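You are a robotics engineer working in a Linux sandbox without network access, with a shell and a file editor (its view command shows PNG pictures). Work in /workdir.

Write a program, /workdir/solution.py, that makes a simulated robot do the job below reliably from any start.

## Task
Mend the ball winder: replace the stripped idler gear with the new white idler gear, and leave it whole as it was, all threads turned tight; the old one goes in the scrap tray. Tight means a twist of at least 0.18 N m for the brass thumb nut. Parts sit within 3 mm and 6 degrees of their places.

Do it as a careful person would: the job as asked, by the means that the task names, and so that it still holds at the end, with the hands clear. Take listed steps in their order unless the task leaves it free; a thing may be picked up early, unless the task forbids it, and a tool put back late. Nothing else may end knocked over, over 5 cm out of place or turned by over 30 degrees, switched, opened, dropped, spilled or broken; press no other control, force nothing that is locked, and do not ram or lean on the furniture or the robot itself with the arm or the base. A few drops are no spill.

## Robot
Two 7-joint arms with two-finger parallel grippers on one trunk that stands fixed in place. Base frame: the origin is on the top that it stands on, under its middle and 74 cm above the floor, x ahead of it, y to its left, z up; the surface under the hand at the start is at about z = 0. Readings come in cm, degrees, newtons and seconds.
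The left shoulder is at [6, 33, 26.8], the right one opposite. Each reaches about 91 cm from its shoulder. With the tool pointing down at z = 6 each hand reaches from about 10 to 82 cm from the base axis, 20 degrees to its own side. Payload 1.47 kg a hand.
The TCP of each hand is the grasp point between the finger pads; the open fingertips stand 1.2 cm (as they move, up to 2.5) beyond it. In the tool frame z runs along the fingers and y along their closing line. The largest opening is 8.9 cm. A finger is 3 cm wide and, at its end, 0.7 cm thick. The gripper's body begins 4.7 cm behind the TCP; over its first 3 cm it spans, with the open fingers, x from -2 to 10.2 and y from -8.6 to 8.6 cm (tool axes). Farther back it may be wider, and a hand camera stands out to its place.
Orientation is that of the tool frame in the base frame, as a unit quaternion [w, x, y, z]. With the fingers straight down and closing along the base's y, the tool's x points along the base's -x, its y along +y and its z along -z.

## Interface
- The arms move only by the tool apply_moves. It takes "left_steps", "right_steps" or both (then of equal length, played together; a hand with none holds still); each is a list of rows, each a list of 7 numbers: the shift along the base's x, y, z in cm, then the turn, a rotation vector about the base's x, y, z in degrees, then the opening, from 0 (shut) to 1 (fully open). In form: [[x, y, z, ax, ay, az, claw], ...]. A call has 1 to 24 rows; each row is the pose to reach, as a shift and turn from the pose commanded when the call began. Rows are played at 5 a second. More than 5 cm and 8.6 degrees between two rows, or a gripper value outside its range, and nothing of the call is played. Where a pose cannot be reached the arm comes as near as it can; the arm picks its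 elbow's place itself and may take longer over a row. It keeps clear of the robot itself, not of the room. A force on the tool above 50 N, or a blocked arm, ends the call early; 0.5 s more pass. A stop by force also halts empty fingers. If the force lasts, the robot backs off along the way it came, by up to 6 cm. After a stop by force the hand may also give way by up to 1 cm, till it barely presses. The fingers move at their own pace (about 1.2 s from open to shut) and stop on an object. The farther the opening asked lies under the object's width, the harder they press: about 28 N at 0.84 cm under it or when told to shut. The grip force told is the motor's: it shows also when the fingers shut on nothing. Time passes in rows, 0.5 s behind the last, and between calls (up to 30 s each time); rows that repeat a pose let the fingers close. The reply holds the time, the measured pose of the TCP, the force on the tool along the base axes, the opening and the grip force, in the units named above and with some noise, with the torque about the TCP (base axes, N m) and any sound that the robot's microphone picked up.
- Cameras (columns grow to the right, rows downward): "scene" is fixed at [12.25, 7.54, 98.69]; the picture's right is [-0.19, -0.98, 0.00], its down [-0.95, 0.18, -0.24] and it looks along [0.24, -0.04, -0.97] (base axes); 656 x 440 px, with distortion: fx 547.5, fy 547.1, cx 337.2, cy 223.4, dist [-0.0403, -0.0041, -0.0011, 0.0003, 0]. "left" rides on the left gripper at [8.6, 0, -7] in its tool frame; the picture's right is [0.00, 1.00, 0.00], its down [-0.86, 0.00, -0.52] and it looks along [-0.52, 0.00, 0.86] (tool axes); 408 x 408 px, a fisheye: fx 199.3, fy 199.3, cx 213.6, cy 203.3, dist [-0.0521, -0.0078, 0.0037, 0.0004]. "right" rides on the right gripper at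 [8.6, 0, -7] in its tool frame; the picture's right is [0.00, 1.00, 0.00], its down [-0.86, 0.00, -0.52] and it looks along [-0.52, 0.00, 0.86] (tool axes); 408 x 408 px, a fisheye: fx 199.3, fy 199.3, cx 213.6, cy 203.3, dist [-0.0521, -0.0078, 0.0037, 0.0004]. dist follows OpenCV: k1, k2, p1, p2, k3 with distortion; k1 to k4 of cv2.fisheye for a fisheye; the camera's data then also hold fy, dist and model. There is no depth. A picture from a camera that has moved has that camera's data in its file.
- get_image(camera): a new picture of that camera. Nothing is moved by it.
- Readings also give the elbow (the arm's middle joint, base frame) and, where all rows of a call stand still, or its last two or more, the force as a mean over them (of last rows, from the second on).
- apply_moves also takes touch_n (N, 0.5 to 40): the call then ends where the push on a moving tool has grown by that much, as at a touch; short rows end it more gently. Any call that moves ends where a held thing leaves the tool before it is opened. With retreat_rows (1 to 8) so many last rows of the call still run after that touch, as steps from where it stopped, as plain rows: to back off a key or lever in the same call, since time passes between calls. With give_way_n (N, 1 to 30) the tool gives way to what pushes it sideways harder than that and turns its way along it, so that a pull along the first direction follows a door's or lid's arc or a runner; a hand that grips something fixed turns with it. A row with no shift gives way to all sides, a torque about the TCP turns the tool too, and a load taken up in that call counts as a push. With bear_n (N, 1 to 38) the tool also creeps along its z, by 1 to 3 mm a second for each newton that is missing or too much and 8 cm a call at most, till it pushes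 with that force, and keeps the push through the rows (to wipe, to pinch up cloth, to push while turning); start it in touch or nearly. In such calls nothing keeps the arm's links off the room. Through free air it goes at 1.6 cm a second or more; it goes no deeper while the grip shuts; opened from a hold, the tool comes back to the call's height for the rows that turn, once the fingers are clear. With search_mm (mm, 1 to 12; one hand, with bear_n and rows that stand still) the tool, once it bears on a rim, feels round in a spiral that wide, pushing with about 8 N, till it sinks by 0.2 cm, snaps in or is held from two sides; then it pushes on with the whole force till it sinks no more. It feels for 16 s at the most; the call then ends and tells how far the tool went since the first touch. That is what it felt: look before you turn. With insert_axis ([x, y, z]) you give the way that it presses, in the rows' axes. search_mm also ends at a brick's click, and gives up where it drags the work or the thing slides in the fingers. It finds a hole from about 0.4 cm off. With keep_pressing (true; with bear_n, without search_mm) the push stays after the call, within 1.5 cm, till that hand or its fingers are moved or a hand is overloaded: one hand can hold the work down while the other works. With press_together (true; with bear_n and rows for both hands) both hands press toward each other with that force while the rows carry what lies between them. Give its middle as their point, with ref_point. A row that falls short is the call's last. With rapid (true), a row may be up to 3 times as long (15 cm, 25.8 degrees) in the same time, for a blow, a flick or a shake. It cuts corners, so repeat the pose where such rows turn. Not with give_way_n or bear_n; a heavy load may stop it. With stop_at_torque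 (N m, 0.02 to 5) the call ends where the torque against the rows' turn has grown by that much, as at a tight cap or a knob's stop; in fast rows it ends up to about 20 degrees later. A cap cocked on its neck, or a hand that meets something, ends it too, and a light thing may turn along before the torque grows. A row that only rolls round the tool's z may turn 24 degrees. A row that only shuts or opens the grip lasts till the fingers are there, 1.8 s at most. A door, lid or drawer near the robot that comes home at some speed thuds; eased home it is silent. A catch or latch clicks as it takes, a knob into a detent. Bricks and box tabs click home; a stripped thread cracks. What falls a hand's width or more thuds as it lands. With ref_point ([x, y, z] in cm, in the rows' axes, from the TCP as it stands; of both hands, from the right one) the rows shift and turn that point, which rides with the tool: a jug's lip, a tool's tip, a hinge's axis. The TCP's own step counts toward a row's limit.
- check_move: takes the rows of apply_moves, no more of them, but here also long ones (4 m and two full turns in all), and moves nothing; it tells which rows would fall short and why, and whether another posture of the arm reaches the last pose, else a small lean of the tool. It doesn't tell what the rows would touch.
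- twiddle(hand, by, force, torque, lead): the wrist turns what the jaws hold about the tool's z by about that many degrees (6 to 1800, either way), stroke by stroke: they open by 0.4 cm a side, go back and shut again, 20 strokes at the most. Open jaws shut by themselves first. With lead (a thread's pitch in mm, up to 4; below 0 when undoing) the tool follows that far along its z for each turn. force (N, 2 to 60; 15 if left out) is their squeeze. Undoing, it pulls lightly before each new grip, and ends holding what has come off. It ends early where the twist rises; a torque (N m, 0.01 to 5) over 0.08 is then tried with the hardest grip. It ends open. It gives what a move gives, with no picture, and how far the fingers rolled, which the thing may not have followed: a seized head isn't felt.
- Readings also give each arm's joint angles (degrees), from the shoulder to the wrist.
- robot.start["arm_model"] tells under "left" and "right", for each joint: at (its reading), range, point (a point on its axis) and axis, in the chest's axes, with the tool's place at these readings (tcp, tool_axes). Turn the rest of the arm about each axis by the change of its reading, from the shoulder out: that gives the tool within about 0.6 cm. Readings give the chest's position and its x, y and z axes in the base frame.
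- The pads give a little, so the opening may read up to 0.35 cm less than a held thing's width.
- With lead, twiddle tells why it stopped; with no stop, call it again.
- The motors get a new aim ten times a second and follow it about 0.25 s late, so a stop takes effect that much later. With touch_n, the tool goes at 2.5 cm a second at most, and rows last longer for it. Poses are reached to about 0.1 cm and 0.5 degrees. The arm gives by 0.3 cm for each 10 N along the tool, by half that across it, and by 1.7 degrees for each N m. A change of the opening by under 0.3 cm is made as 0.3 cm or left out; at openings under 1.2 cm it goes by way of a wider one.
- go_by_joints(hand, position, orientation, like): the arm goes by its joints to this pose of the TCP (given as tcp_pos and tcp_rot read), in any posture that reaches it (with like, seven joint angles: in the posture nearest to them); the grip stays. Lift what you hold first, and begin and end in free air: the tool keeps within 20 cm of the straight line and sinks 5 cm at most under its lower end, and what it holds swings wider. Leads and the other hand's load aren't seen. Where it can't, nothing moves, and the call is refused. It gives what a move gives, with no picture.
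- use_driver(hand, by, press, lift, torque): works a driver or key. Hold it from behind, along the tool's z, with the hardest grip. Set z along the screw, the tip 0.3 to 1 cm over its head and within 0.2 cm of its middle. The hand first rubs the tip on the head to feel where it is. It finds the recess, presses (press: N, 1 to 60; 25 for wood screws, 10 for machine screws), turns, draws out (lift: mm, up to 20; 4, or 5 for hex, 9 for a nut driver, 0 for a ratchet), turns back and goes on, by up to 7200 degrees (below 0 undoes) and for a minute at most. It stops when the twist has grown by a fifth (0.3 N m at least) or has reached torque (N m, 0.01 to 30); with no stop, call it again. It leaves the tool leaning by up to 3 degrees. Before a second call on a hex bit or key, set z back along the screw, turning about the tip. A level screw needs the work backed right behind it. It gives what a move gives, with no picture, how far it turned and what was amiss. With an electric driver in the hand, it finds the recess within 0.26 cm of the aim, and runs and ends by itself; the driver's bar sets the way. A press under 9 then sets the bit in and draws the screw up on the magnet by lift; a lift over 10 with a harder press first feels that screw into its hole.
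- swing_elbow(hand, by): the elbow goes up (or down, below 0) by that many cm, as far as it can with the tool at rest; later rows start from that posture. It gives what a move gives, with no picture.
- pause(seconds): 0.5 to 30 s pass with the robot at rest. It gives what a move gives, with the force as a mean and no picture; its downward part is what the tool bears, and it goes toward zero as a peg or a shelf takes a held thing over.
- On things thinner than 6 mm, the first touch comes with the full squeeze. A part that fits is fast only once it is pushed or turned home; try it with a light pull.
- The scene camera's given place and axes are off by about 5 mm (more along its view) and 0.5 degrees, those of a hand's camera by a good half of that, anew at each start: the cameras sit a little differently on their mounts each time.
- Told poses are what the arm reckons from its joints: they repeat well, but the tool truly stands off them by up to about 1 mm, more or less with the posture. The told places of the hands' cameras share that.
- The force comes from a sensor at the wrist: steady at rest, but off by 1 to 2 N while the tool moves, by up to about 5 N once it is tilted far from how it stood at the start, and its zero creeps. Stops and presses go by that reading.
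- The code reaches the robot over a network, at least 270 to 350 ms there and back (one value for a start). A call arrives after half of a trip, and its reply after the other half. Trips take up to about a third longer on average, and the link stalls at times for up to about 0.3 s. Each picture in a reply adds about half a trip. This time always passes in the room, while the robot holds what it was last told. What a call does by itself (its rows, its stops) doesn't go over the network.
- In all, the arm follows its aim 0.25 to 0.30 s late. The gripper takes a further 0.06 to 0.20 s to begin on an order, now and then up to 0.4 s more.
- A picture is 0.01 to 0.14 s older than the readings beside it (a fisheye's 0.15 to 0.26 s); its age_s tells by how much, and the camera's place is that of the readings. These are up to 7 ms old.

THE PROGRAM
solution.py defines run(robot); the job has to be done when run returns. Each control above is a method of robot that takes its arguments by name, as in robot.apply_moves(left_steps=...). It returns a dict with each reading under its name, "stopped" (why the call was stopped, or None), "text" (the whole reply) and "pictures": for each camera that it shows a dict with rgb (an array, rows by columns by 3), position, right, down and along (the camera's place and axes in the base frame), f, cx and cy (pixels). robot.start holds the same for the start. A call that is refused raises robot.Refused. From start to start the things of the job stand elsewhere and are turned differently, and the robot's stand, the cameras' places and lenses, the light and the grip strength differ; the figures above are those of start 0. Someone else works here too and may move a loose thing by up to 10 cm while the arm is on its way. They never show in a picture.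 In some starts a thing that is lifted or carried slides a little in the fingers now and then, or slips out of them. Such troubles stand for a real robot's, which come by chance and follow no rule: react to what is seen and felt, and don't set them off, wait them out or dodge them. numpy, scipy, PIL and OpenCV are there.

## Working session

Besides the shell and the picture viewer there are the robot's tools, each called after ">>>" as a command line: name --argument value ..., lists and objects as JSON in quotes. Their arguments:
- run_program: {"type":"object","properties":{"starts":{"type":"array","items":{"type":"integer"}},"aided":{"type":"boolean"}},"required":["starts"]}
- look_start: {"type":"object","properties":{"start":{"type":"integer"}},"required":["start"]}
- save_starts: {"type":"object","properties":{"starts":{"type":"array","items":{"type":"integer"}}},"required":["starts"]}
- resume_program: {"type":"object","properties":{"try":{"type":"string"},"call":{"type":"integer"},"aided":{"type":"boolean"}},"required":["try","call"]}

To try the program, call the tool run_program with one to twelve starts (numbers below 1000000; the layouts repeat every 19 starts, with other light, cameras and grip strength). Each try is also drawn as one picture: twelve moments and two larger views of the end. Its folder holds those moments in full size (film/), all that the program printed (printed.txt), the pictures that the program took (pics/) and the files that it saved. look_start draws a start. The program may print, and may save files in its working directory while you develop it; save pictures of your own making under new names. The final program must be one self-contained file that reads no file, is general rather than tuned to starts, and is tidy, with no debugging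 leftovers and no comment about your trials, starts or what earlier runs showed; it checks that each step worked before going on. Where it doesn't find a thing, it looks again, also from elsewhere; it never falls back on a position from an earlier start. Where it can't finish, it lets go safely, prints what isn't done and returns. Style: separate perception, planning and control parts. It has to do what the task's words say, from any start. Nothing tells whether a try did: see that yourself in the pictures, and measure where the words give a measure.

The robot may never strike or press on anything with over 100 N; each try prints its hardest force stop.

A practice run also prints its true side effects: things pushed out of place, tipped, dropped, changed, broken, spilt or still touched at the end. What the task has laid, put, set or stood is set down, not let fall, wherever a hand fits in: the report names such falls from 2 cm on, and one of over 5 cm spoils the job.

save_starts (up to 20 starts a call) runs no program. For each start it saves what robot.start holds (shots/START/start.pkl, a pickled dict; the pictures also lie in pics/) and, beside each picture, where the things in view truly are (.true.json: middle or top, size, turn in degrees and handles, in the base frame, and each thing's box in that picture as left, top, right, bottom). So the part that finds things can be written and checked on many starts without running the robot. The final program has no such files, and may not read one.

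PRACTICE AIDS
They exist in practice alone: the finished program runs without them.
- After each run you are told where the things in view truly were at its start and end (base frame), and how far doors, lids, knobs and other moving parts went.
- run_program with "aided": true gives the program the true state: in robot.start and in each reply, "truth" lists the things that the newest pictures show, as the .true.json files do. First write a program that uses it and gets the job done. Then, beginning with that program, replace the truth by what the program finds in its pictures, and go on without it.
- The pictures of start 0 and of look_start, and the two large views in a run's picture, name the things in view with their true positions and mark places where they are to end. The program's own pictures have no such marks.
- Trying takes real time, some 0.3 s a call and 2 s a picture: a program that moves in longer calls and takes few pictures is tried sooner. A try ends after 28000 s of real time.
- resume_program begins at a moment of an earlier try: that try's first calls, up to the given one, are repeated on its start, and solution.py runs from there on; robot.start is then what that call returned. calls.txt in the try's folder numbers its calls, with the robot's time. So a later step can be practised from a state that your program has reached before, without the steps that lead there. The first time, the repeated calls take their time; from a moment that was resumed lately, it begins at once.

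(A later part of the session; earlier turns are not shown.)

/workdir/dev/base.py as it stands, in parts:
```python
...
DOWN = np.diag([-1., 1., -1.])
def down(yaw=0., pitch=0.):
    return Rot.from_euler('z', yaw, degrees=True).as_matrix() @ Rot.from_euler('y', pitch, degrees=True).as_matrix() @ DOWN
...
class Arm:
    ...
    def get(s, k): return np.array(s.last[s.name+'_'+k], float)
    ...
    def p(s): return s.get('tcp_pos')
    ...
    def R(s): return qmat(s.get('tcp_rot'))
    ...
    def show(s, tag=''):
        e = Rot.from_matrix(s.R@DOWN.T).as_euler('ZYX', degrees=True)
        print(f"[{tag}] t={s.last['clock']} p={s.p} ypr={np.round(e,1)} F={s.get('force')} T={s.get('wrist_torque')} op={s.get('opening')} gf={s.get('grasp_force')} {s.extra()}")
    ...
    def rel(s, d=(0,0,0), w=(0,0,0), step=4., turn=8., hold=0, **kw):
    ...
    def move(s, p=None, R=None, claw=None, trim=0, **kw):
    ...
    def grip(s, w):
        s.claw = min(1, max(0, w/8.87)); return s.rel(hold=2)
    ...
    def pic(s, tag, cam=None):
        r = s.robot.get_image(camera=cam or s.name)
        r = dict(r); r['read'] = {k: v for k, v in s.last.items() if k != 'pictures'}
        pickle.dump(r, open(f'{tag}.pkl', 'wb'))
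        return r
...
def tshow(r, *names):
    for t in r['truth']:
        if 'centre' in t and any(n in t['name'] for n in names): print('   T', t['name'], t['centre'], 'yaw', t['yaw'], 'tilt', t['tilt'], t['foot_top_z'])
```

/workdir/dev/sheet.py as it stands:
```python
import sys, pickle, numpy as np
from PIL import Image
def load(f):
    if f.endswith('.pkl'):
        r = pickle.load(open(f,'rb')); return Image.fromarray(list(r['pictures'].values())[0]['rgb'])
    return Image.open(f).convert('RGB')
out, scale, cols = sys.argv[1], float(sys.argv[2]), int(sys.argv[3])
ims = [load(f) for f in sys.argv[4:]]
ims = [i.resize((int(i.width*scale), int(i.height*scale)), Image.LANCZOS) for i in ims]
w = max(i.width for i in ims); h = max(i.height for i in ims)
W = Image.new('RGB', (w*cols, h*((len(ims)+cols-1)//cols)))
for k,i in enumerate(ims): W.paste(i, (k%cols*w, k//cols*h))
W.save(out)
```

```bash
cd /workdir; cat runs/006*/printed.txt | cut -c1-170 | head -45; tail -3 runs/006*/calls.txt
```

```text
[touch] t=21.6 p=[ 29.45 -16.02   8.14] ypr=[-90.4   0.2  -0. ] F=[-0.5 -0.5  0.6] T=[0.07 0.   0.  ] op=3.47 gf=27.4 stopped in row 5 (right hand): the force on the tool
[touch] t=44.0 p=[49.54 -0.03  3.8 ] ypr=[179.8   0.1   0.2] F=[-0.4 -0.9  0.7] T=[ 0.08 -0.01  0.01] op=3.19 gf=27.7 stopped in row 6 (right hand): the force on the tool
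[at nut] t=53.5 p=[35.47 22.18  8.07] ypr=[-90.   -0.1   0.1] F=[ 0.3 -1.  -0.4] T=[0.15 0.04 0.  ] op=3.69 gf=0.0 
[wound] t=55.8 p=[35.52 22.19  8.02] ypr=[119.5   0.3  -0.2] F=[ 0.3 -0.4  0. ] T=[ 0.05  0.02 -0.01] op=3.69 gf=0.0 
[ 66.7  39.3  -6.2  86.1   4.4  54.8 119.8]
[stroke] t=61.5 p=[35.44 22.21  8.2 ] ypr=[23.  -0.3  0.2] F=[ 0.7  0.  -5.2] T=[0.14 0.05 0.02] op=2.48 gf=27.8 
[  31.3   47.4   42.3   85.   -34.8   60.9 -121.5]
[back] t=65.7 p=[35.48 22.21  8.2 ] ypr=[119.7  -0.4   0.1] F=[-0.2 -0.8 -0.2] T=[ 0.11 -0.02  0.  ] op=3.69 gf=0.2 
[stroke] t=71.4 p=[35.45 22.2   8.23] ypr=[22.6  0.2  0.2] F=[-0.1  0.8 -5. ] T=[0.12 0.01 0.01] op=2.57 gf=28.2 
[  31.2   47.7   42.5   84.4  -34.4   61.5 -121.5]
[back] t=75.3 p=[35.47 22.14  8.2 ] ypr=[119.4   0.1   0.4] F=[ 0.3 -0.5  0.1] T=[ 0.02  0.03 -0.02] op=3.72 gf=0.0 
[stroke] t=80.9 p=[35.42 22.21  8.35] ypr=[23.   0.2 -0.1] F=[-1.8  1.9 -4.3] T=[ 0.06 -0.05 -0.03] op=2.6 gf=28.2 
[  31.3   47.7   42.7   84.2  -34.6   61.9 -121.9]
[back] t=85.0 p=[35.52 22.24  8.26] ypr=[119.5   0.1  -0.1] F=[ 0.4 -0.7 -0.1] T=[0.1  0.05 0.  ] op=3.69 gf=0.0 
[stroke] t=90.6 p=[35.43 22.22  8.49] ypr=[22.8  0.  -0.1] F=[-1.3  2.1 -4.5] T=[ 0.04  0.02 -0.02] op=2.6 gf=27.9 
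[  31.3   47.4   42.5   84.3  -34.5   61.8 -121.6]
[back] t=94.3 p=[35.45 22.23  8.48] ypr=[119.3  -0.   -0.3] F=[-0.1 -0.4  0.2] T=[ 0.05 -0.02 -0.01] op=3.69 gf=0.1 
[stroke] t=100.1 p=[35.4  22.18  8.43] ypr=[22.8  0.3  0.2] F=[-2.7  1.6 -3.3] T=[ 0.09 -0.03 -0.01] op=2.51 gf=27.7 
[  30.9   47.6   42.9   84.6  -34.4   61.6 -121.9]
[back] t=104.0 p=[35.54 22.2   8.43] ypr=[119.7  -0.1   0.1] F=[ 0.1 -0.5  0.2] T=[0.07 0.02 0.  ] op=3.72 gf=0.2 
[stroke] t=109.8 p=[35.43 22.23  8.59] ypr=[22.6  0.4 -0. ] F=[-1.4  1.7 -3.6] T=[0.07 0.   0.01] op=2.45 gf=28.6 
[  31.2   47.5   42.7   84.1  -34.1   62.2 -121.7]
[back] t=113.8 p=[35.53 22.19  8.56] ypr=[119.6   0.    0. ] F=[ 0.2 -0.7 -0.4] T=[0.1  0.03 0.  ] op=3.72 gf=0.1 
[stroke] t=119.6 p=[35.41 22.2   8.65] ypr=[22.4  0.5 -0. ] F=[-1.7  1.3 -3.7] T=[0.13 0.02 0.  ] op=2.45 gf=28.1 
[  31.2   47.4   42.7   84.1  -34.1   62.2 -121.5]
[back] t=123.6 p=[35.51 22.17  8.55] ypr=[119.3   0.    0. ] F=[ 0.1 -0.5  0. ] T=[0.06 0.01 0.  ] op=3.72 gf=0.0 
[stroke] t=129.2 p=[35.39 22.17  8.81] ypr=[22.5  0.1  0.1] F=[-2.1 -0.6 -2.2] T=[0.13 0.11 0.02] op=2.51 gf=27.9 
[  31.2   47.1   42.7   84.5  -34.1   62.  -121.5]
[lifted] t=130.9 p=[35.53 21.86 10.11] ypr=[22.1  0.3  0.1] F=[ -0.2  -3.7 -14.9] T=[ 0.36  0.12 -0.03] op=2.45 gf=28.0 
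   T brass thumb nut [35.6, 21.9, 7.9] yaw -135.0 tilt 3 [7.0, 8.8]
   T brass thumb nut [35.5, 1.5, 6.2] yaw -90.0 tilt 3 [5.4, 7.1]
   T ball winder base [35.6, 11.8, 4.5] yaw -90.0 tilt 3 [0.8, 8.2]
[touch] t=139.2 p=[24.07 17.03  8.09] ypr=[-89.8   1.3   0.7] F=[-1.1 -3.1 -3.3] T=[-0.01  0.19  0.01] op=2.36 gf=28.0 stopped in row 3 (right hand): the force on the too
   T brass thumb nut [24.1, 16.9, 6.7] yaw 113.0 tilt 0 [5.9, 7.5]
   T brass thumb nut [35.6, 0.0, 6.2] yaw -56.0 tilt 0 [5.4, 7.0]
   T ball winder base [29.8, 8.4, 4.0] yaw -56.0 tilt 0 [0.9, 7.0]
[at nut] t=148.8 p=[35.47  1.78  8.1 ] ypr=[-89.8   0.3  -0.3] F=[ 0.3 -0.5  0.3] T=[ 0.07  0.06 -0.01] op=3.69 gf=0.0 
[wound] t=151.2 p=[35.7   1.17  7.92] ypr=[101.4   0.4  -0. ] F=[ 3.2 -9.8 -0.3] T=[-0.06  0.    0.22] op=3.69 gf=0.0 
[ 44.3  10.4   4.8 131.2  -1.9  38.7 129. ]
[stroke] t=157.0 p=[35.27  2.39  8.53] ypr=[ 4.8 -0.3 -0. ] F=[ 0.3 -0.8  0.2] T=[ 0.11  0.04 -0.01] op=0.0 gf=23.0 
[  14.1   13.    36.7  129.8  -12.5   40.1 -125.1]
[back] t=161.1 p=[35.41  1.76  8.2 ] ypr=[101.6  -0.    0.3] F=[  1.5 -12.4   1.9] T=[-0.11  0.01  0.32] op=3.72 gf=0.6 
[stroke] t=166.9 p=[35.38  2.45  8.55] ypr=[ 4.5 -0.4 -0.2] F=[ 0.  -0.8 -0.2] T=[0.11 0.   0.  ] op=0.0 gf=22.8 
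[  16.3   12.9   34.4  129.5  -11.9   40.3 -125.3]
[back] t=171.2 p=[35.63  1.96  8.33] ypr=[101.4   0.   -0.2] F=[ 3.2 -9.   0.3] T=[-0.09 -0.05  0.2 ] op=3.69 gf=0.0 
110 239.8 s apply_moves
111 240.2 s get_image
112 243.7 s apply_moves
```

```bash
cd /workdir; grep -n " 129.2 s" runs/006*/calls.txt; cat > dev/e5.py <<'EOF'
def yaw_of(A): return Rot.from_matrix(A.R@DOWN.T).as_euler('ZYX', degrees=True)[0]
def roll(A, by):
    return A.rel(w=[0,0,by], turn=23.9)
def unscrew(A, xy, z0, k0=0):
    j7 = A.get('joint angles')[6]
    roll(A, j7-125); A.show('wound'); print(A.get('joint angles'))
    y0 = yaw_of(A)
    for k in range(k0, 12):
        A.move([*xy, z0+0.073*k], down(y0), trim=0)
        z = A.p[2]
        rows = [[0,0,0,0,0,0,0]]
        rows += [[0,0,0.073*i/11,0,0,23.9*i,0] for i in range(1,12)]
        rows += [[0,0,0.073+0.25,0,0,23.9*11,0]]*4
        A.rows(rows); A.show('stroke'); A.claw = 0
        if A.get('force')[2] > -3.5:
            A.rel([0,0,0.6], step=0.1, touch_n=5); A.show('test')
            if not A.last['stopped']: return
        A.claw = 3.7/8.87
        rows = [[0,0,-.25,0,0,0,0], [0,0,-.25,0,0,0,A.claw]] + [[0,0,-.25,0,0,-23.9*i,A.claw] for i in range(1,12)]
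        A.rows(rows)
def run(robot):
    A = Arm(robot, 'right')
    c = np.array([35.5, 12, 0])
    A.claw = 0
    A.rel([0,0,0.6], step=0.1, touch_n=5); A.show('test')
    A.rel([0,0,-.3]); A.grip(3.7)
    for k, (y, py) in enumerate([(10.2, 4), (-10.2, -3)]):
        if k:
            A.move(c+[0,y,16], down(-90), claw=3.7)
            A.move(c+[0,y,8.1], down(-90), trim=1); A.show('at nut')
        unscrew(A, (c+[0,y,0])[:2], 8.1, 0 if k else 8)
        A.rel([0,0,2], step=.5, touch_n=5); A.show('lifted'); tshow(A.pic(f'n{k}1'), 'nut', 'base')
        A.rel([0,0,1]); roll(A, -90-yaw_of(A))
        A.move(c+[-11,py,12], down(-90)); A.move(c+[-11,py,4.2], down(-90))
        A.rel([0,0,-2], step=0.2, touch_n=3); A.show('touch')
        A.grip(4.2); A.rel([0,0,4]); tshow(A.pic(f'n{k}2'), 'nut', 'base'); A.rel([0,0,6])
    A.move(c+[0,0,14], down(-90), claw=7); A.pic('v0')
    A.move(c+[0,0,6.1], down(-90), trim=1); A.show('at cover'); A.pic('v1')
    A.grip(0); A.show('grip'); A.pic('v2')
    A.rel([0,0,1], step=.2, touch_n=6); A.show('lift'); A.rel([0,0,4], step=.5, touch_n=6); A.show('lift'); tshow(A.pic('v3'), 'cover', 'base', 'gear')
    if A.last['stopped']: return
    A.move(c+[12,4,11.1], down(-90)); A.move(c+[12,4,4], down(-90)); A.pic('v4')
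    A.rel([0,0,-2], step=0.2, touch_n=3); A.show('touch')
    A.grip(7); A.rel([0,0,8]); tshow(A.pic('v5'), 'cover')
    A.move(c+[0,-1,12], down(-90), claw=5); A.pic('g0')
    A.move(c+[0,-1,12], down(-180)); A.pic('g1')
    A.move(c+[0,-1,12], down(-90))
EOF
cat dev/base.py dev/e5.py > solution.py
```

```text
50:50 129.2 s apply_moves
```

>>> resume_program --try "006_start0" --call 50 --aided true

```text
start 0: the program ran to its end; ended at 305 s after 82 calls; force stops 0; side effects: none; picture: runs/007_start0/film.png
truly, at the start (base frame, cm): drive gear middle [35.5, 16.2, 4.2], turned -90.0 degrees; white idler gear middle [39.5, -5.3, 2.0], turned -89.0 degrees; gear cover middle [35.5, 12.0, 4.6], turned -90.0 degrees; brass thumb nut middle [35.5, 22.2, 6.2], turned -90.0 degrees; brass thumb nut middle [35.5, 1.8, 6.2], turned -90.0 degrees; winder crank middle [34.1, 16.2, 8.1], turned -90.0 degrees; winding cone middle [35.5, 7.8, 10.1], turned -90.0 degrees; stripped idler gear middle [35.5, 11.0, 3.7], turned -90.0 degrees; scrap tray top [44.5, -18.0, 1.3], turned -90.0 degrees; ball winder base middle [35.5, 12.0, 4.0], turned -90.0 degrees; brown project board middle [38.5, 12.0, 0.5], turned -90.0 degrees; scrap tray middle [44.5, -18.0, 1.9], turned -90.0 degrees; winder leaflet middle [67.5, 12.0, 13.3], turned -90.0 degrees
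truly, at the end (base frame, cm): drive gear middle [35.5, 16.2, 4.2], turned -90.0 degrees; cone pinion middle [35.5, 7.8, 4.2], turned -90.0 degrees; white idler gear middle [39.5, -5.3, 2.0], turned -89.0 degrees; gear cover middle [47.6, 15.9, 1.7], turned -90.0 degrees; brass thumb nut middle [24.6, 16.0, 1.7], turned -11.0 degrees; brass thumb nut middle [24.6, 8.9, 1.7], turned 13.0 degrees; winder crank middle [48.1, -0.1, 3.3], turned -90.0 degrees; winding cone middle [29.4, -16.0, 5.3], turned -90.0 degrees; stripped idler gear middle [35.5, 11.0, 3.7], turned -90.0 degrees; scrap tray top [44.5, -18.0, 1.3], turned -90.0 degrees; ball winder base middle [35.5, 12.0, 4.0], turned -90.0 degrees; brown project board middle [38.5, 12.0, 0.5], turned -90.0 degrees; winder leaflet middle [67.5, 12.0, 13.3], turned -90.0 degrees; scrap tray middle [44.5, -18.0, 1.9], turned -90.0 degrees; yellow jumper middle [36.2, 73.6, 2.8], its own corners (two of the hem, then the upper outer ends) [[45.9, 72.3, 1.0], [27.7, 64.6, 0.8], [31.6, 72.0, 0.8], [35.7, 79.0, 0.9]], the middle of its top edge [37.7, 66.8, 0.6], 20% lying open; canvas basket middle [36.0, 73.4, 3.5], turned -90.0 degrees
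] ypr=[12.9  0.1  0. ] F=[-0.9  2.  -6.9] T=[ 0.14 -0.04 -0.01] op=2.57 gf=28.2 
[stroke] t=233.2 p=[35.48  1.83  8.58] ypr=[12.9 -0.   0.1] F=[ 1.4  1.  -8.1] T=[ 0.1  -0.01  0.03] op=2.39 gf=27.6 
[stroke] t=242.7 p=[35.42  1.78  8.68] ypr=[13.2  0.3  0.2] F=[ 0.   2.9 -6.9] T=[ 0.07 -0.02 -0.02] op=2.45 gf=28.2 
[stroke] t=252.6 p=[35.49  1.8   8.96] ypr=[12.6  0.2  0.3] F=[-0.1 -0.3 -0.5] T=[ 0.04 -0.02  0.  ] op=2.51 gf=27.9 
[test] t=254.6 p=[35.48  1.77  9.56] ypr=[12.5  0.2  0.3] F=[ 0.1 -0.5 -0.9] T=[ 0.07  0.02 -0.01] op=2.51 gf=28.0 
[lifted] t=256.4 p=[35.51  1.79 11.57] ypr=[12.5  0.2  0.3] F=[ 0.  -0.6 -0.7] T=[0.08 0.01 0.  ] op=2.51 gf=28.2 
   T brass thumb nut [24.6, 16.0, 1.7] yaw -11.0 tilt 0 [0.9, 2.5]
   T brass thumb nut [35.6, 1.8, 9.8] yaw 116.0 tilt 0 [9.0, 10.6]
   T ball winder base [35.5, 12.0, 4.0] yaw -90.0 tilt 0 [0.9, 7.0]
[touch] t=264.9 p=[24.51  9.04  3.5 ] ypr=[-90.2  -0.2   0. ] F=[-0.2 -0.6  0.4] T=[ 0.07 -0.02  0.  ] op=2.51 gf=28.1 stopped in row 6 (right hand): the force on the tool changed by as much as was asked; the commanded pose now lies on the row's line, as far along as the tool got
   T brass thumb nut [24.6, 16.0, 1.7] yaw -11.0 tilt 0 [0.9, 2.5]
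   T brass thumb nut [24.6, 8.9, 1.7] yaw 13.0 tilt 0 [0.9, 2.5]
   T ball winder base [35.5, 12.0, 4.0] yaw -90.0 tilt 0 [0.9, 7.0]
[at cover] t=275.8 p=[35.5  12.02  6.11] ypr=[-90.3   0.2  -0. ] F=[-0.1 -0.8 -0.2] T=[ 0.1  -0.01 -0.01] op=7.01 gf=0.2 
[grip] t=279.2 p=[35.48 12.07  6.12] ypr=[-90.3   0.5   0.2] F=[0.3 0.  4.4] T=[-0.39  0.01  0.  ] op=5.39 gf=27.8 
[lift] t=281.6 p=[35.41 12.    7.  ] ypr=[-90.3   0.2   0.1] F=[ 0.2 -0.4 -1.4] T=[ 0.05  0.03 -0.01] op=5.39 gf=27.7 
[lift] t=284.9 p=[35.45 12.   11.01] ypr=[-90.3   0.2   0.1] F=[ 0.  -0.6 -1.2] T=[ 0.07  0.   -0.01] op=5.39 gf=27.9 
   T drive gear [35.5, 16.2, 4.2] yaw -90.0 tilt 0 [2.6, 5.7]
   T white idler gear [39.5, -5.3, 2.0] yaw -89.0 tilt 0 [0.9, 3.0]
   T gear cover [35.5, 11.9, 9.5] yaw -90.0 tilt 0 [8.6, 10.4]
   T stripped idler gear [35.5, 11.0, 3.7] yaw -90.0 tilt 0 [2.6, 4.7]
   T ball winder base [35.5, 12.0, 4.0] yaw -90.0 tilt 0 [0.9, 7.0]
[touch] t=291.2 p=[47.59 16.    3.3 ] ypr=[-90.2   0.2   0.1] F=[ 0.5 -0.3 -0.8] T=[ 0.11  0.06 -0.01] op=5.39 gf=27.3 stopped in row 6 (right hand): the force on the tool changed by as much as was asked; the commanded pose now lies on the row's line, as far along as the tool got
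   T gear cover [47.6, 15.9, 1.7] yaw -90.0 tilt 0 [0.9, 2.5]
```

```bash
cd /workdir; cat runs/007*/printed.txt | cut -c1-170 | head -30; tail -3 runs/007*/calls.txt; cd runs/007*; python3 ../../dev/sheet.py ../../tmp/a.png 1.3 3 n11.pkl v0.pkl v2.pkl v3.pkl g0.pkl g1.pkl
```

```text
[test] t=130.9 p=[35.39 22.18  8.8 ] ypr=[22.4  0.   0. ] F=[-1.1 -0.8 -0.7] T=[0.11 0.07 0.02] op=2.51 gf=28.0 stopped in row 4 (right hand): the force on the tool chang
[wound] t=137.4 p=[35.55 22.2   8.53] ypr=[136.    0.1  -0.1] F=[ 0.3 -0.5  0.1] T=[0.06 0.04 0.  ] op=3.72 gf=0.0 
[ 64.   38.8  -2.8  86.    2.   55.2 104.7]
[stroke] t=143.2 p=[35.4  22.2   8.97] ypr=[38.9  0.1  0. ] F=[-0.4 -0.9 -0.6] T=[ 0.13 -0.06  0.  ] op=2.57 gf=28.2 
[test] t=145.3 p=[35.45 22.24  9.57] ypr=[38.9  0.1  0. ] F=[ 0.4 -0.4 -0.6] T=[0.06 0.06 0.  ] op=2.57 gf=28.2 
[lifted] t=147.0 p=[35.39 22.25 11.57] ypr=[38.9  0.   0. ] F=[ 0.1 -0.3 -0.8] T=[ 0.04  0.   -0.01] op=2.57 gf=27.4 
   T brass thumb nut [35.5, 22.2, 9.7] yaw 118.0 tilt 0 [8.9, 10.5]
   T brass thumb nut [35.5, 1.8, 6.2] yaw -90.0 tilt 0 [5.4, 7.0]
   T ball winder base [35.5, 12.0, 4.0] yaw -90.0 tilt 0 [0.9, 7.0]
[touch] t=157.5 p=[24.54 16.02  3.58] ypr=[-90.1   0.    0.2] F=[ 0.1 -0.9  0.4] T=[0.08 0.03 0.  ] op=2.51 gf=27.7 stopped in row 6 (right hand): the force on the tool c
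   T brass thumb nut [24.6, 16.0, 1.7] yaw -11.0 tilt 0 [0.9, 2.5]
   T brass thumb nut [35.5, 1.8, 6.2] yaw -90.0 tilt 0 [5.4, 7.0]
   T ball winder base [35.5, 12.0, 4.0] yaw -90.0 tilt 0 [0.9, 7.0]
[at nut] t=166.8 p=[35.53  1.7   8.07] ypr=[-90.2  -0.2  -0.1] F=[ 0.  -0.7 -0.4] T=[0.09 0.   0.  ] op=3.72 gf=0.0 
[wound] t=169.2 p=[35.5   1.71  8.  ] ypr=[109.8   0.2   0. ] F=[ 0.2 -1.1 -0.4] T=[0.15 0.03 0.  ] op=3.72 gf=0.1 
[ 43.3  10.7   6.4 130.8  -2.   38.6 121.4]
[stroke] t=175.0 p=[35.49  1.8   8.18] ypr=[13.2  0.1  0. ] F=[ 2.8  2.  -7.7] T=[ 0.09  0.   -0.01] op=2.45 gf=27.8 
[stroke] t=184.7 p=[35.46  1.81  8.23] ypr=[13.   0.2  0. ] F=[ 2.6  2.1 -8. ] T=[ 0.11 -0.03  0.01] op=2.45 gf=27.8 
[stroke] t=194.5 p=[35.42  1.78  8.41] ypr=[12.7  0.3  0.2] F=[-1.8  1.7 -5.3] T=[ 0.06 -0.03 -0.01] op=2.51 gf=27.7 
[stroke] t=204.2 p=[35.44  1.81  8.35] ypr=[13.   0.2  0. ] F=[ 2.5  2.9 -7.1] T=[ 0.07 -0.1  -0.03] op=2.57 gf=27.9 
[stroke] t=214.0 p=[35.41  1.79  8.44] ypr=[12.6  0.2  0.1] F=[-1.9  1.4 -4.7] T=[ 0.1  -0.07  0.02] op=2.6 gf=27.8 
[stroke] t=223.8 p=[35.44  1.8   8.51] ypr=[12.9  0.1  0. ] F=[-0.9  2.  -6.9] T=[ 0.14 -0.04 -0.01] op=2.57 gf=28.2 
[stroke] t=233.2 p=[35.48  1.83  8.58] ypr=[12.9 -0.   0.1] F=[ 1.4  1.  -8.1] T=[ 0.1  -0.01  0.03] op=2.39 gf=27.6 
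[stroke] t=242.7 p=[35.42  1.78  8.68] ypr=[13.2  0.3  0.2] F=[ 0.   2.9 -6.9] T=[ 0.07 -0.02 -0.02] op=2.45 gf=28.2 
[stroke] t=252.6 p=[35.49  1.8   8.96] ypr=[12.6  0.2  0.3] F=[-0.1 -0.3 -0.5] T=[ 0.04 -0.02  0.  ] op=2.51 gf=27.9 
[test] t=254.6 p=[35.48  1.77  9.56] ypr=[12.5  0.2  0.3] F=[ 0.1 -0.5 -0.9] T=[ 0.07  0.02 -0.01] op=2.51 gf=28.0 
[lifted] t=256.4 p=[35.51  1.79 11.57] ypr=[12.5  0.2  0.3] F=[ 0.  -0.6 -0.7] T=[0.08 0.01 0.  ] op=2.51 gf=28.2 
   T brass thumb nut [24.6, 16.0, 1.7] yaw -11.0 tilt 0 [0.9, 2.5]
   T brass thumb nut [35.6, 1.8, 9.8] yaw 116.0 tilt 0 [9.0, 10.6]
   T ball winder base [35.5, 12.0, 4.0] yaw -90.0 tilt 0 [0.9, 7.0]
130 300.7 s apply_moves
131 301.0 s get_image
132 304.5 s apply_moves
```

View /workdir/tmp/a.png

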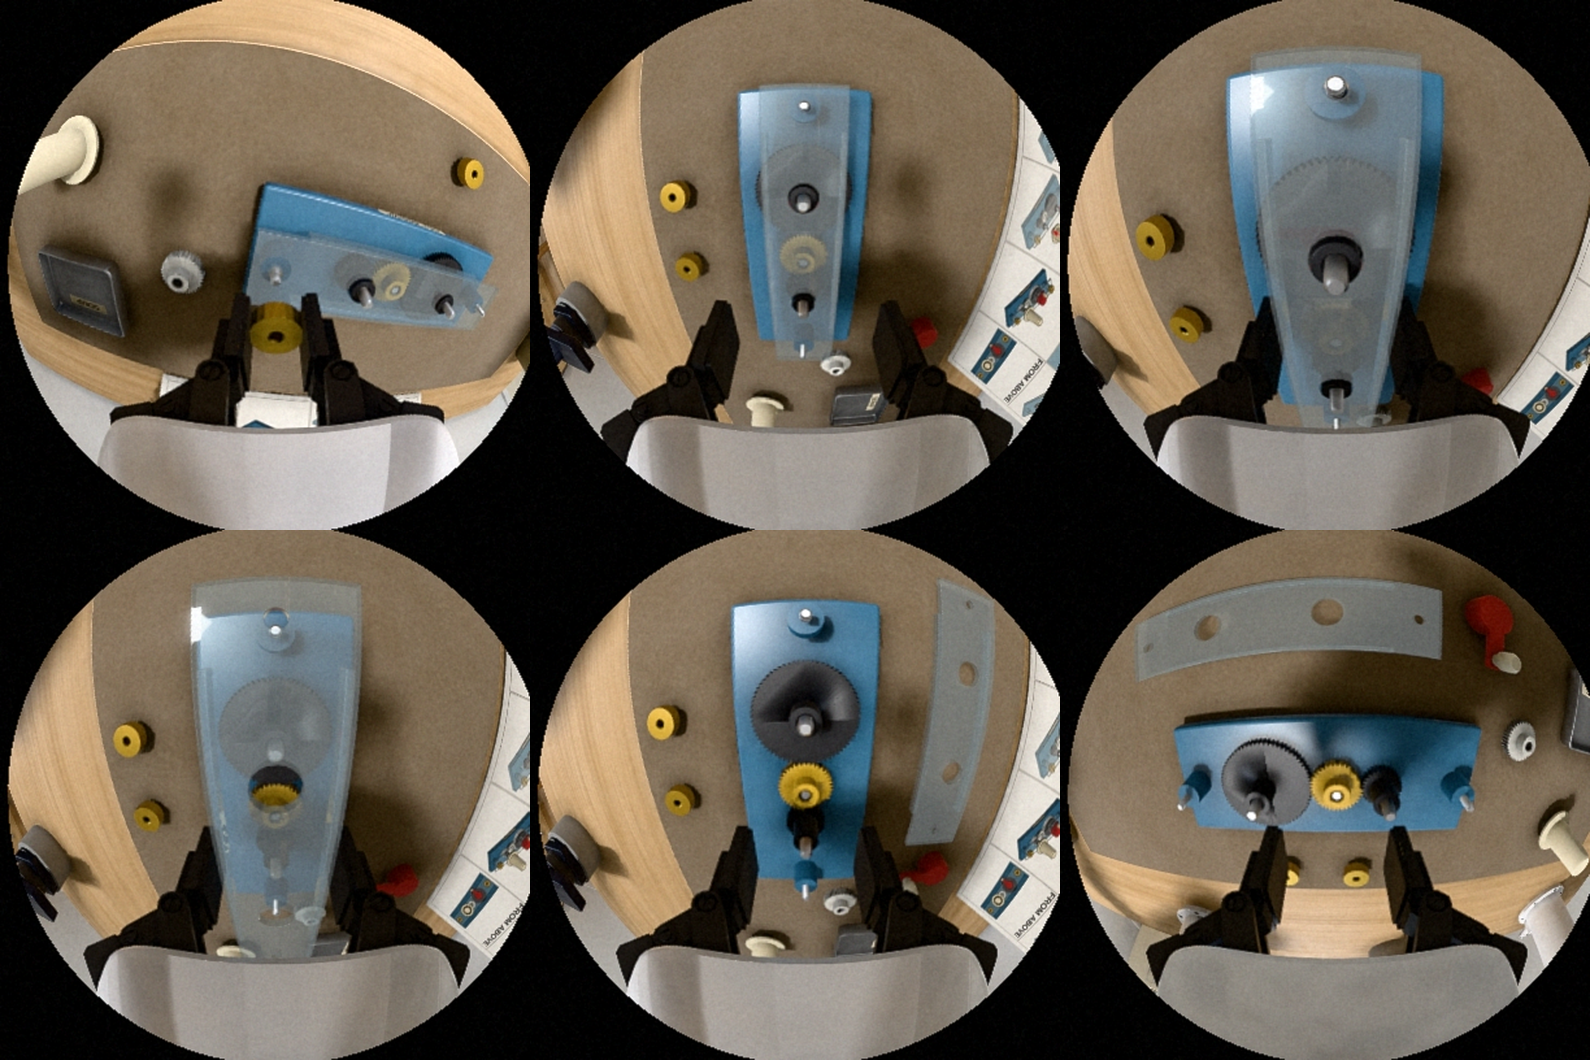

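```bash
cd /workdir; cat > dev/e6.py <<'EOF'
def run(robot):
    A = Arm(robot, 'right')
    c = np.array([35.5, 12, 0])
    A.move(c+[-10,-12,12], down(-90)); A.move(c+[-10,-12,4.2], down(-90))
    for w in (2.6,3.5,4.5,5.5,7.0):
        A.move(c+[-10,-12,3.9], down(-90), claw=w, hold=3); A.rel([0,0,-2], step=0.1, touch_n=2); A.show(f'tip{w}')
    A.move(c+[-10,-12,12], down(-90), claw=4.8)
    A.move(c+[0,-1,12], down(-90)); A.move(c+[0,-1,5.25], down(-90), trim=1); A.show('at idler'); A.pic('i0')
    A.grip(0); A.show('grip'); A.pic('i1')
    A.rel([0,0,1], step=.1, touch_n=8); A.show('lift'); A.rel([0,0,5], step=.5, touch_n=6); A.show('lift'); tshow(A.pic('i2'), 'gear','pinion')
    A.move([44.5,-18,14], down(-90)); A.move([44.5,-18,4.6], down(-90)); A.rel([0,0,-2], step=0.2, touch_n=3); A.show('touch'); A.pic('i3')
    A.grip(4.6); A.rel([0,0,9]); tshow(A.pic('i4'), 'gear')
    A.move([39.5,-5.3,12], down(-90), claw=5); A.pic('w0'); A.move([39.5,-5.3,3.55], down(-90), trim=1); A.pic('w1')
    A.grip(0); A.show('grip'); A.rel([0,0,9]); tshow(A.pic('w2'), 'white')
    A.move(c+[0,-1,12.5], down(-90)); A.pic('w3')
    for dx,dy,dyaw in [(.3,0,0),(.2,0,0),(.1,0,0),(0,0.15,0),(0,0,0),(0,0,3),(0,0,6),(0,0,9)]:
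        A.move(c+[dx,-1+dy,7.9], down(-90+dyaw), trim=1)
        A.rel([0,0,-3.2], step=0.14, touch_n=5); A.show(f'in {dx} {dy} {dyaw}'); tshow(A.pic('w4'), 'white', 'drive', 'pinion')
        A.rel([0,0,7.9-A.p[2]], step=0.3); A.show('out')
EOF
cat dev/base.py dev/e6.py > solution.py
```

```text
(no output)
```

>>> resume_program --try "007_start0" --call 132 --aided true

```text
start 0: the program ran to its end; ended at 426 s after 77 calls; force stops 0; side effects: bw idler is still touched; picture: runs/008_start0/film.png
truly, at the start (base frame, cm): drive gear middle [35.5, 16.2, 4.2], turned -90.0 degrees; white idler gear middle [39.5, -5.3, 2.0], turned -89.0 degrees; gear cover middle [35.5, 12.0, 4.6], turned -90.0 degrees; brass thumb nut middle [35.5, 22.2, 6.2], turned -90.0 degrees; brass thumb nut middle [35.5, 1.8, 6.2], turned -90.0 degrees; winder crank middle [34.1, 16.2, 8.1], turned -90.0 degrees; winding cone middle [35.5, 7.8, 10.1], turned -90.0 degrees; stripped idler gear middle [35.5, 11.0, 3.7], turned -90.0 degrees; scrap tray top [44.5, -18.0, 1.3], turned -90.0 degrees; ball winder base middle [35.5, 12.0, 4.0], turned -90.0 degrees; brown project board middle [38.5, 12.0, 0.5], turned -90.0 degrees; scrap tray middle [44.5, -18.0, 1.9], turned -90.0 degrees; winder leaflet middle [67.5, 12.0, 13.3], turned -90.0 degrees
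truly, at the end (base frame, cm): drive gear middle [35.5, 16.2, 4.2], turned -90.0 degrees; cone pinion middle [35.5, 7.8, 4.2], turned -90.0 degrees; white idler gear middle [35.6, 11.0, 6.4], turned -80.0 degrees; gear cover middle [47.6, 15.9, 1.7], turned -90.0 degrees; brass thumb nut middle [24.6, 16.0, 1.7], turned -11.0 degrees; brass thumb nut middle [24.6, 8.9, 1.7], turned 13.0 degrees; winder crank middle [48.1, -0.1, 3.3], turned -90.0 degrees; winding cone middle [29.4, -16.0, 5.3], turned -90.0 degrees; stripped idler gear middle [44.5, -17.9, 2.4], turned -90.0 degrees; scrap tray top [44.5, -18.0, 1.3], turned -90.0 degrees; ball winder base middle [35.5, 12.0, 4.0], turned -90.0 degrees; brown project board middle [38.5, 12.0, 0.5], turned -90.0 degrees; scrap tray middle [44.5, -18.0, 1.9], turned -90.0 degrees; winder leaflet middle [67.5, 12.0, 13.3], turned -90.0 degrees; yellow jumper middle [36.2, 73.6, 2.8], its own corners (two of the hem, then the upper outer ends) [[45.9, 72.3, 1.0], [27.7, 64.6, 0.8], [31.6, 72.0, 0.8], [35.7, 79.0, 0.9]], the middle of its top edge [37.7, 66.8, 0.6], 20% lying open; canvas basket middle [36.0, 73.4, 3.5], turned -90.0 degrees
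6]
[out] t=394.0 p=[35.52 11.13  7.92] ypr=[-89.5  -0.1   0.1] F=[-0.3 -0.5 -0.3] T=[ 0.07 -0.05 -0.01] op=3.47 gf=27.7 
[in 0 0 0] t=400.4 p=[35.49 10.96  5.21] ypr=[-90.2  -0.1   0.1] F=[-0.5 -1.   0.6] T=[ 0.07 -0.03  0.  ] op=3.47 gf=27.7 stopped in row 22 (right hand): the force on the tool changed by as much as was asked; the commanded pose now lies on the row's line, as far along as the tool got
   T drive gear [35.5, 16.2, 4.2] yaw -90.0 tilt 0 [2.6, 5.7]
   T cone pinion [35.5, 7.8, 4.2] yaw -90.0 tilt 0 [2.6, 5.7]
   T white idler gear [35.5, 11.0, 3.7] yaw -89.0 tilt 0 [2.6, 4.7]
[out] t=403.6 p=[35.44 10.97  7.9 ] ypr=[-90.2  -0.1   0.1] F=[-0.4 -0.3 -0.5] T=[ 0.04 -0.06 -0.01] op=3.47 gf=27.6 
[in 0 0 3] t=408.7 p=[35.51 11.01  6.94] ypr=[-87.   -0.1  -0.4] F=[-0.4 -1.2  0. ] T=[ 0.02 -0.03  0.  ] op=3.47 gf=27.8 stopped in row 10 (right hand): the force on the tool changed by as much as was asked; the commanded pose now lies on the row's line, as far along as the tool got
   T drive gear [35.5, 16.2, 4.2] yaw -90.0 tilt 0 [2.6, 5.7]
   T cone pinion [35.5, 7.8, 4.2] yaw -90.0 tilt 0 [2.6, 5.7]
   T white idler gear [35.5, 11.1, 5.4] yaw -86.0 tilt 0 [4.3, 6.5]
[out] t=410.9 p=[35.51 11.02  7.98] ypr=[-87.   -0.1  -0.4] F=[-0.2 -0.8 -0.5] T=[ 0.11 -0.03 -0.01] op=3.47 gf=28.2 
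[in 0 0 6] t=416.0 p=[35.5  10.98  6.92] ypr=[-83.7   0.   -0.3] F=[-0.2 -1.2 -0.4] T=[ 0.05 -0.01 -0.01] op=3.47 gf=28.4 stopped in row 10 (right hand): the force on the tool changed by as much as was asked; the commanded pose now lies on the row's line, as far along as the tool got
   T drive gear [35.5, 16.2, 4.2] yaw -90.0 tilt 0 [2.6, 5.7]
   T cone pinion [35.5, 7.8, 4.2] yaw -90.0 tilt 0 [2.6, 5.7]
   T white idler gear [35.5, 11.0, 5.4] yaw -83.0 tilt 0 [4.3, 6.4]
[out] t=418.2 p=[35.45 11.    7.95] ypr=[-83.7   0.   -0.2] F=[-0.1 -0.3 -0.4] T=[ 0.03 -0.02 -0.01] op=3.47 gf=27.8 
[in 0 0 9] t=423.1 p=[35.53 10.99  6.96] ypr=[-80.8  -0.2   0.1] F=[-0.6 -0.9  0.1] T=[ 0.05 -0.02  0.  ] op=3.47 gf=27.9 stopped in row 9 (right hand): the force on the tool changed by as much as was asked; the commanded pose now lies on the row's line, as far along as the tool got
   T drive gear [35.5, 16.2, 4.2] yaw -90.0 tilt 0 [2.6, 5.7]
   T cone pinion [35.5, 7.8, 4.2] yaw -90.0 tilt 0 [2.6, 5.7]
   T white idler gear [35.6, 11.1, 5.4] yaw -80.0 tilt 0 [4.4, 6.5]
[out] t=425.3 p=[35.54 11.    7.96] ypr=[-80.8  -0.1   0.2] F=[ 0.1 -0.5 -0.3] T=[ 0.07  0.01 -0.01] op=3.47 gf=28.2
```

```bash
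cd /workdir; cat runs/008*/printed.txt | cut -c1-150 | head -42; tail -1 runs/008*/calls.txt; cd runs/008*; python3 ../../dev/sheet.py ../../tmp/a.png 1.3 3 i0.pkl i2.pkl i4.pkl w1.pkl w3.pkl w4.pkl
```

```text
[tip2.6] t=311.5 p=[25.6   0.11  3.41] ypr=[-90.2   0.2   0.1] F=[-0.1 -0.2  0.3] T=[ 0.06 -0.02 -0.01] op=2.64 gf=0.0 stopped in row 7 (right hand): 
[tip3.5] t=315.5 p=[25.48 -0.06  3.35] ypr=[-89.6   0.2   0.1] F=[ 0.3 -0.2  0.3] T=[ 0.03  0.06 -0.01] op=3.56 gf=0.1 stopped in row 7 (right hand): 
[tip4.5] t=319.8 p=[25.51  0.01  3.28] ypr=[-90.2  -0.2  -0.5] F=[-0.1 -0.9  0.8] T=[0.12 0.06 0.  ] op=4.53 gf=0.1 stopped in row 9 (right hand): the
[tip5.5] t=324.3 p=[25.45  0.03  3.11] ypr=[-90.2  -0.3   0. ] F=[ 0.  -0.8  0.4] T=[ 0.09  0.   -0.01] op=5.52 gf=0.1 stopped in row 10 (right hand):
[tip7.0] t=329.7 p=[25.5  -0.05  2.77] ypr=[-89.6   0.2   0.1] F=[-0.4 -0.7  0.5] T=[ 0.05 -0.01  0.01] op=7.04 gf=0.4 stopped in row 14 (right hand):
[at idler] t=335.6 p=[35.48 10.93  5.14] ypr=[-89.8   0.1  -0.1] F=[ 0.  -0.6  0. ] T=[ 0.08  0.01 -0.01] op=4.84 gf=0.0 
[grip] t=338.2 p=[35.49 10.94  5.16] ypr=[-90.    0.1  -0.1] F=[ 0.1 -0.3 -0.1] T=[ 0.02  0.01 -0.01] op=3.47 gf=27.5 
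[lift] t=341.6 p=[35.53 10.91  6.18] ypr=[-90.2   0.1  -0.1] F=[ 0.1 -0.5  0.2] T=[ 0.07  0.02 -0.01] op=3.47 gf=27.8 
[lift] t=344.5 p=[35.53 10.94 11.15] ypr=[-90.2   0.2  -0.1] F=[ 0.1 -0.1 -0.4] T=[ 0.    0.02 -0.01] op=3.47 gf=28.4 
   T drive gear [35.5, 16.2, 4.2] yaw -90.0 tilt 0 [2.6, 5.7]
   T cone pinion [35.5, 7.8, 4.2] yaw -90.0 tilt 0 [2.6, 5.7]
   T white idler gear [39.5, -5.3, 2.0] yaw -89.0 tilt 0 [0.9, 3.0]
   T gear cover [47.6, 15.9, 1.7] yaw -90.0 tilt 0 [0.9, 2.5]
   T stripped idler gear [35.6, 11.0, 9.6] yaw -90.0 tilt 0 [8.5, 10.7]
[touch] t=351.2 p=[ 44.54 -17.92   3.87] ypr=[-90.1   0.1  -0.2] F=[-0.1 -0.1  0.4] T=[-0.01 -0.01 -0.01] op=3.47 gf=28.2 stopped in row 6 (right hand
   T drive gear [35.5, 16.2, 4.2] yaw -90.0 tilt 0 [2.6, 5.7]
   T white idler gear [39.5, -5.3, 2.0] yaw -89.0 tilt 0 [0.9, 3.0]
   T gear cover [47.6, 15.9, 1.7] yaw -90.0 tilt 0 [0.9, 2.5]
   T stripped idler gear [44.5, -17.9, 2.4] yaw -90.0 tilt 0 [1.3, 3.4]
[grip] t=363.1 p=[39.45 -5.36  3.52] ypr=[-90.2   0.    0.2] F=[-0.1 -0.2 -0.3] T=[ 0.04  0.   -0.01] op=3.47 gf=28.2 
   T white idler gear [39.5, -5.3, 11.0] yaw -89.0 tilt 0 [9.9, 12.0]
[in 0.3 0 0] t=372.7 p=[35.88 11.13  7.18] ypr=[-90.2   0.1  -0.1] F=[-0.1 -0.5  0.4] T=[ 0.06  0.   -0.01] op=3.47 gf=28.0 stopped in row 9 (right ha
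   T drive gear [35.5, 16.2, 4.2] yaw -90.0 tilt 0 [2.6, 5.7]
   T cone pinion [35.5, 7.8, 4.2] yaw -90.0 tilt 0 [2.6, 5.7]
   T white idler gear [35.9, 11.2, 5.7] yaw -89.0 tilt 0 [4.6, 6.7]
[out] t=374.7 p=[35.88 11.07  7.99] ypr=[-90.2   0.1  -0.1] F=[ 0.  -0.6 -0.3] T=[ 0.09  0.   -0.01] op=3.47 gf=27.9 
[in 0.2 0 0] t=379.6 p=[35.56 11.02  7.04] ypr=[-90.2   0.1  -0.1] F=[-0.5 -0.8  0. ] T=[0.02 0.03 0.  ] op=3.47 gf=27.8 stopped in row 9 (right hand)
   T drive gear [35.5, 16.2, 4.2] yaw -90.0 tilt 0 [2.6, 5.7]
   T cone pinion [35.5, 7.8, 4.2] yaw -90.0 tilt 0 [2.6, 5.7]
   T white idler gear [35.6, 11.1, 5.5] yaw -89.0 tilt 0 [4.4, 6.5]
[out] t=381.6 p=[35.61 10.99  7.93] ypr=[-90.2   0.1  -0.1] F=[-0.4 -0.2 -0.2] T=[ 0.02 -0.06 -0.01] op=3.47 gf=28.3 
[in 0.1 0 0] t=385.2 p=[35.63 11.05  7.08] ypr=[-90.2  -0.1   0.1] F=[-0.6 -1.1  0.2] T=[ 0.07 -0.01  0.  ] op=3.47 gf=27.6 stopped in row 9 (right ha
   T drive gear [35.5, 16.2, 4.2] yaw -90.0 tilt 0 [2.6, 5.7]
   T cone pinion [35.5, 7.8, 4.2] yaw -90.0 tilt 0 [2.6, 5.7]
   T white idler gear [35.7, 11.1, 5.5] yaw -89.0 tilt 0 [4.5, 6.6]
[out] t=387.2 p=[35.64 11.03  7.9 ] ypr=[-90.2  -0.1   0.1] F=[-0.2 -0.5 -0.3] T=[ 0.07 -0.03 -0.01] op=3.47 gf=27.8 
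[in 0 0.15 0] t=392.0 p=[35.47 11.14  7.11] ypr=[-89.6  -0.2  -0. ] F=[-0.5 -1.1  0. ] T=[ 0.06 -0.05  0.  ] op=3.47 gf=27.6 stopped in row 9 (right h
   T drive gear [35.5, 16.2, 4.2] yaw -90.0 tilt 0 [2.6, 5.7]
   T cone pinion [35.5, 7.8, 4.2] yaw -90.0 tilt 0 [2.6, 5.7]
   T white idler gear [35.5, 11.2, 5.6] yaw -88.0 tilt 0 [4.5, 6.6]
[out] t=394.0 p=[35.52 11.13  7.92] ypr=[-89.5  -0.1   0.1] F=[-0.3 -0.5 -0.3] T=[ 0.07 -0.05 -0.01] op=3.47 gf=27.7 
[in 0 0 0] t=400.4 p=[35.49 10.96  5.21] ypr=[-90.2  -0.1   0.1] F=[-0.5 -1.   0.6] T=[ 0.07 -0.03  0.  ] op=3.47 gf=27.7 stopped in row 22 (right han
209 425.3 s apply_moves
```

View /workdir/tmp/a.png

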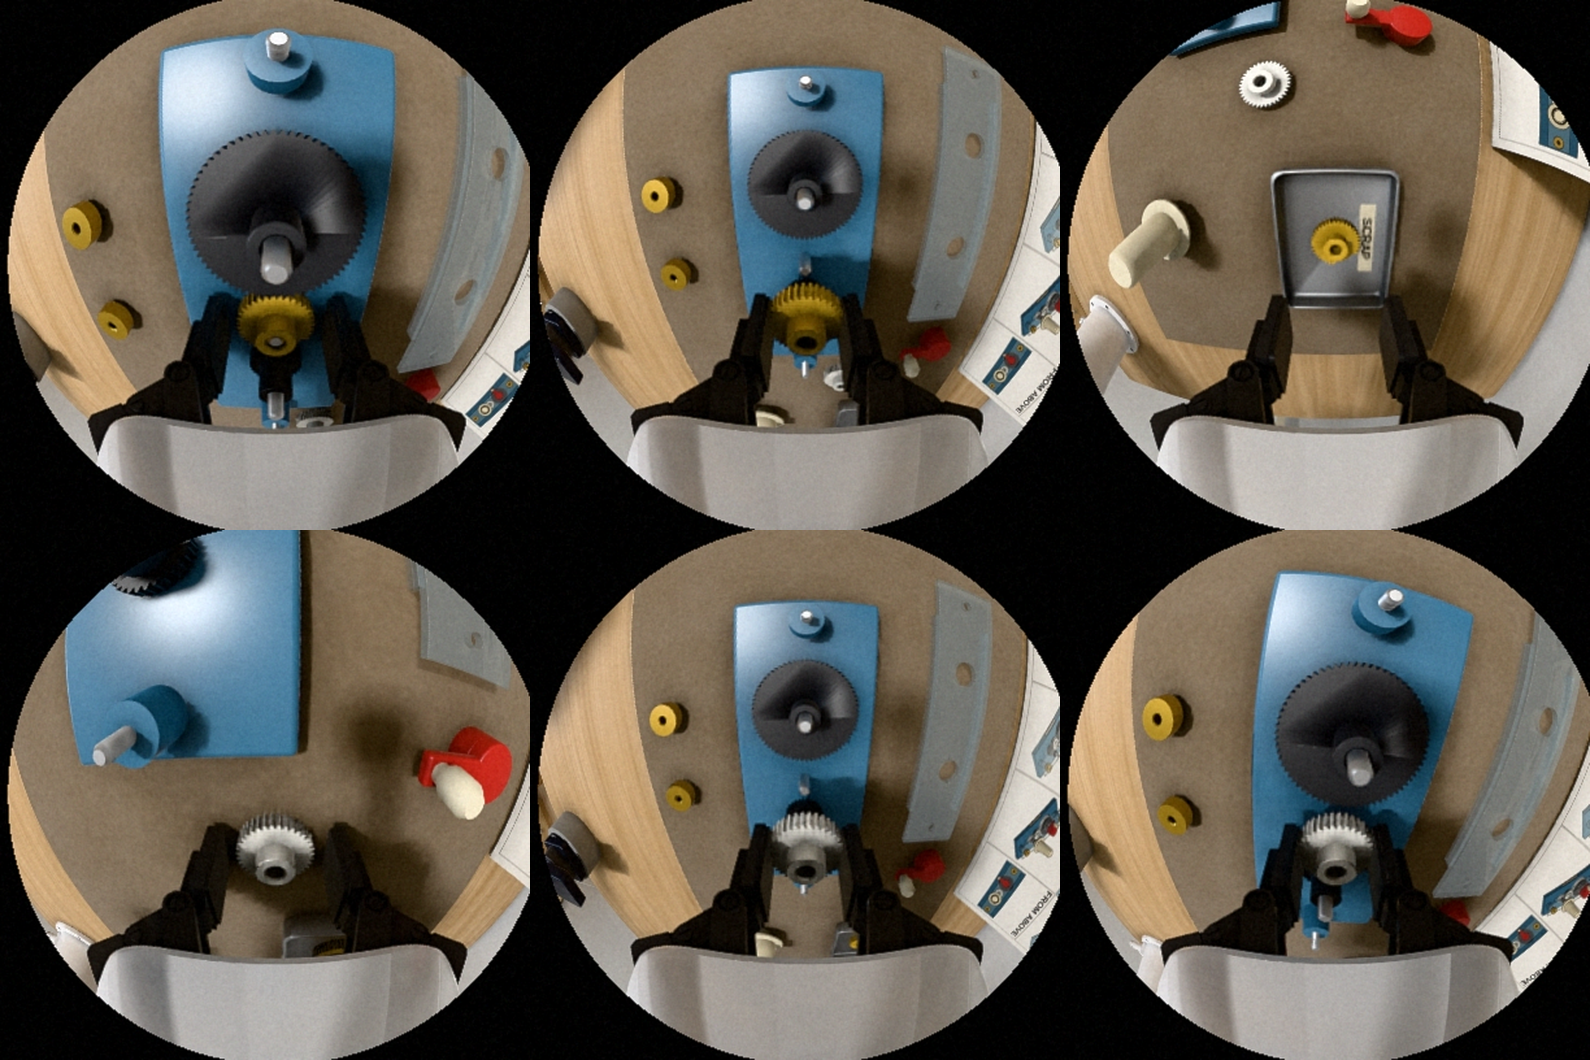

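```bash
cd /workdir; cat > dev/e7.py <<'EOF'
def still(A, n, **kw): return A.rows([[0,0,0,0,0,0,A.claw]]*n, **kw)
def run(robot):
    A = Arm(robot, 'right'); A.claw = 0
    c = np.array([35.5, 12, 0])
    for mode,dx,dy in [('s',.15,0),('s',0,.3),('g',.1,0),('g',0,.17),('p',0.1,0),('s',-.25,-.25)]:
        A.move(c+[dx,-1+dy,7.6], down(-90))
        A.rel([0,0,-3], step=0.14, touch_n=3); A.show(f'touch {mode} {dx} {dy}')
        if mode == 's': still(A, 3, bear_n=8, search_mm=5)
        if mode == 'g': still(A, 15, bear_n=8, give_way_n=1)
        if mode == 'p': A.rel([0,0,-3], step=0.14, touch_n=12)
        A.show(mode); tshow(A.pic('w4'), 'white', 'base')
        if dy == -.25: break
        A.rel([0,0,7.6-A.p[2]], step=0.3)
    A.rel([0,0,-3], step=0.14, touch_n=5); A.show('home')
    A.grip(4.6); A.rel([0,0,7]); tshow(A.pic('w5'), 'white')
    A.move([47.6,15.9,12], down(-90), claw=7); A.move([47.6,15.9,3.3], down(-90)); A.grip(0); A.show('cover')
    A.rel([0,0,8]); A.move(c+[0,0,11], down(-90)); tshow(A.pic('v6'), 'cover')
    for mode,dx,dy,dyaw in [('p',0,0,0),('p',.1,0,0),('p',0,.15,0),('p',0,0,1),('s',.25,0,0),('s',0,.3,0)]:
        A.move(c+[dx,dy,9.5], down(-90+dyaw))
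        A.rel([0,0,-3.8], step=0.16, touch_n=4); A.show(f'touch {mode} {dx} {dy} {dyaw}')
        if mode == 's': still(A, 3, bear_n=8, search_mm=5); A.show(mode)
        tshow(A.pic('v7'), 'cover', 'base')
        if dy == .3: break
        A.rel([0,0,9.5-A.p[2]], step=0.3, touch_n=10)
EOF
cat dev/base.py dev/e7.py > solution.py
```

```text
(no output)
```

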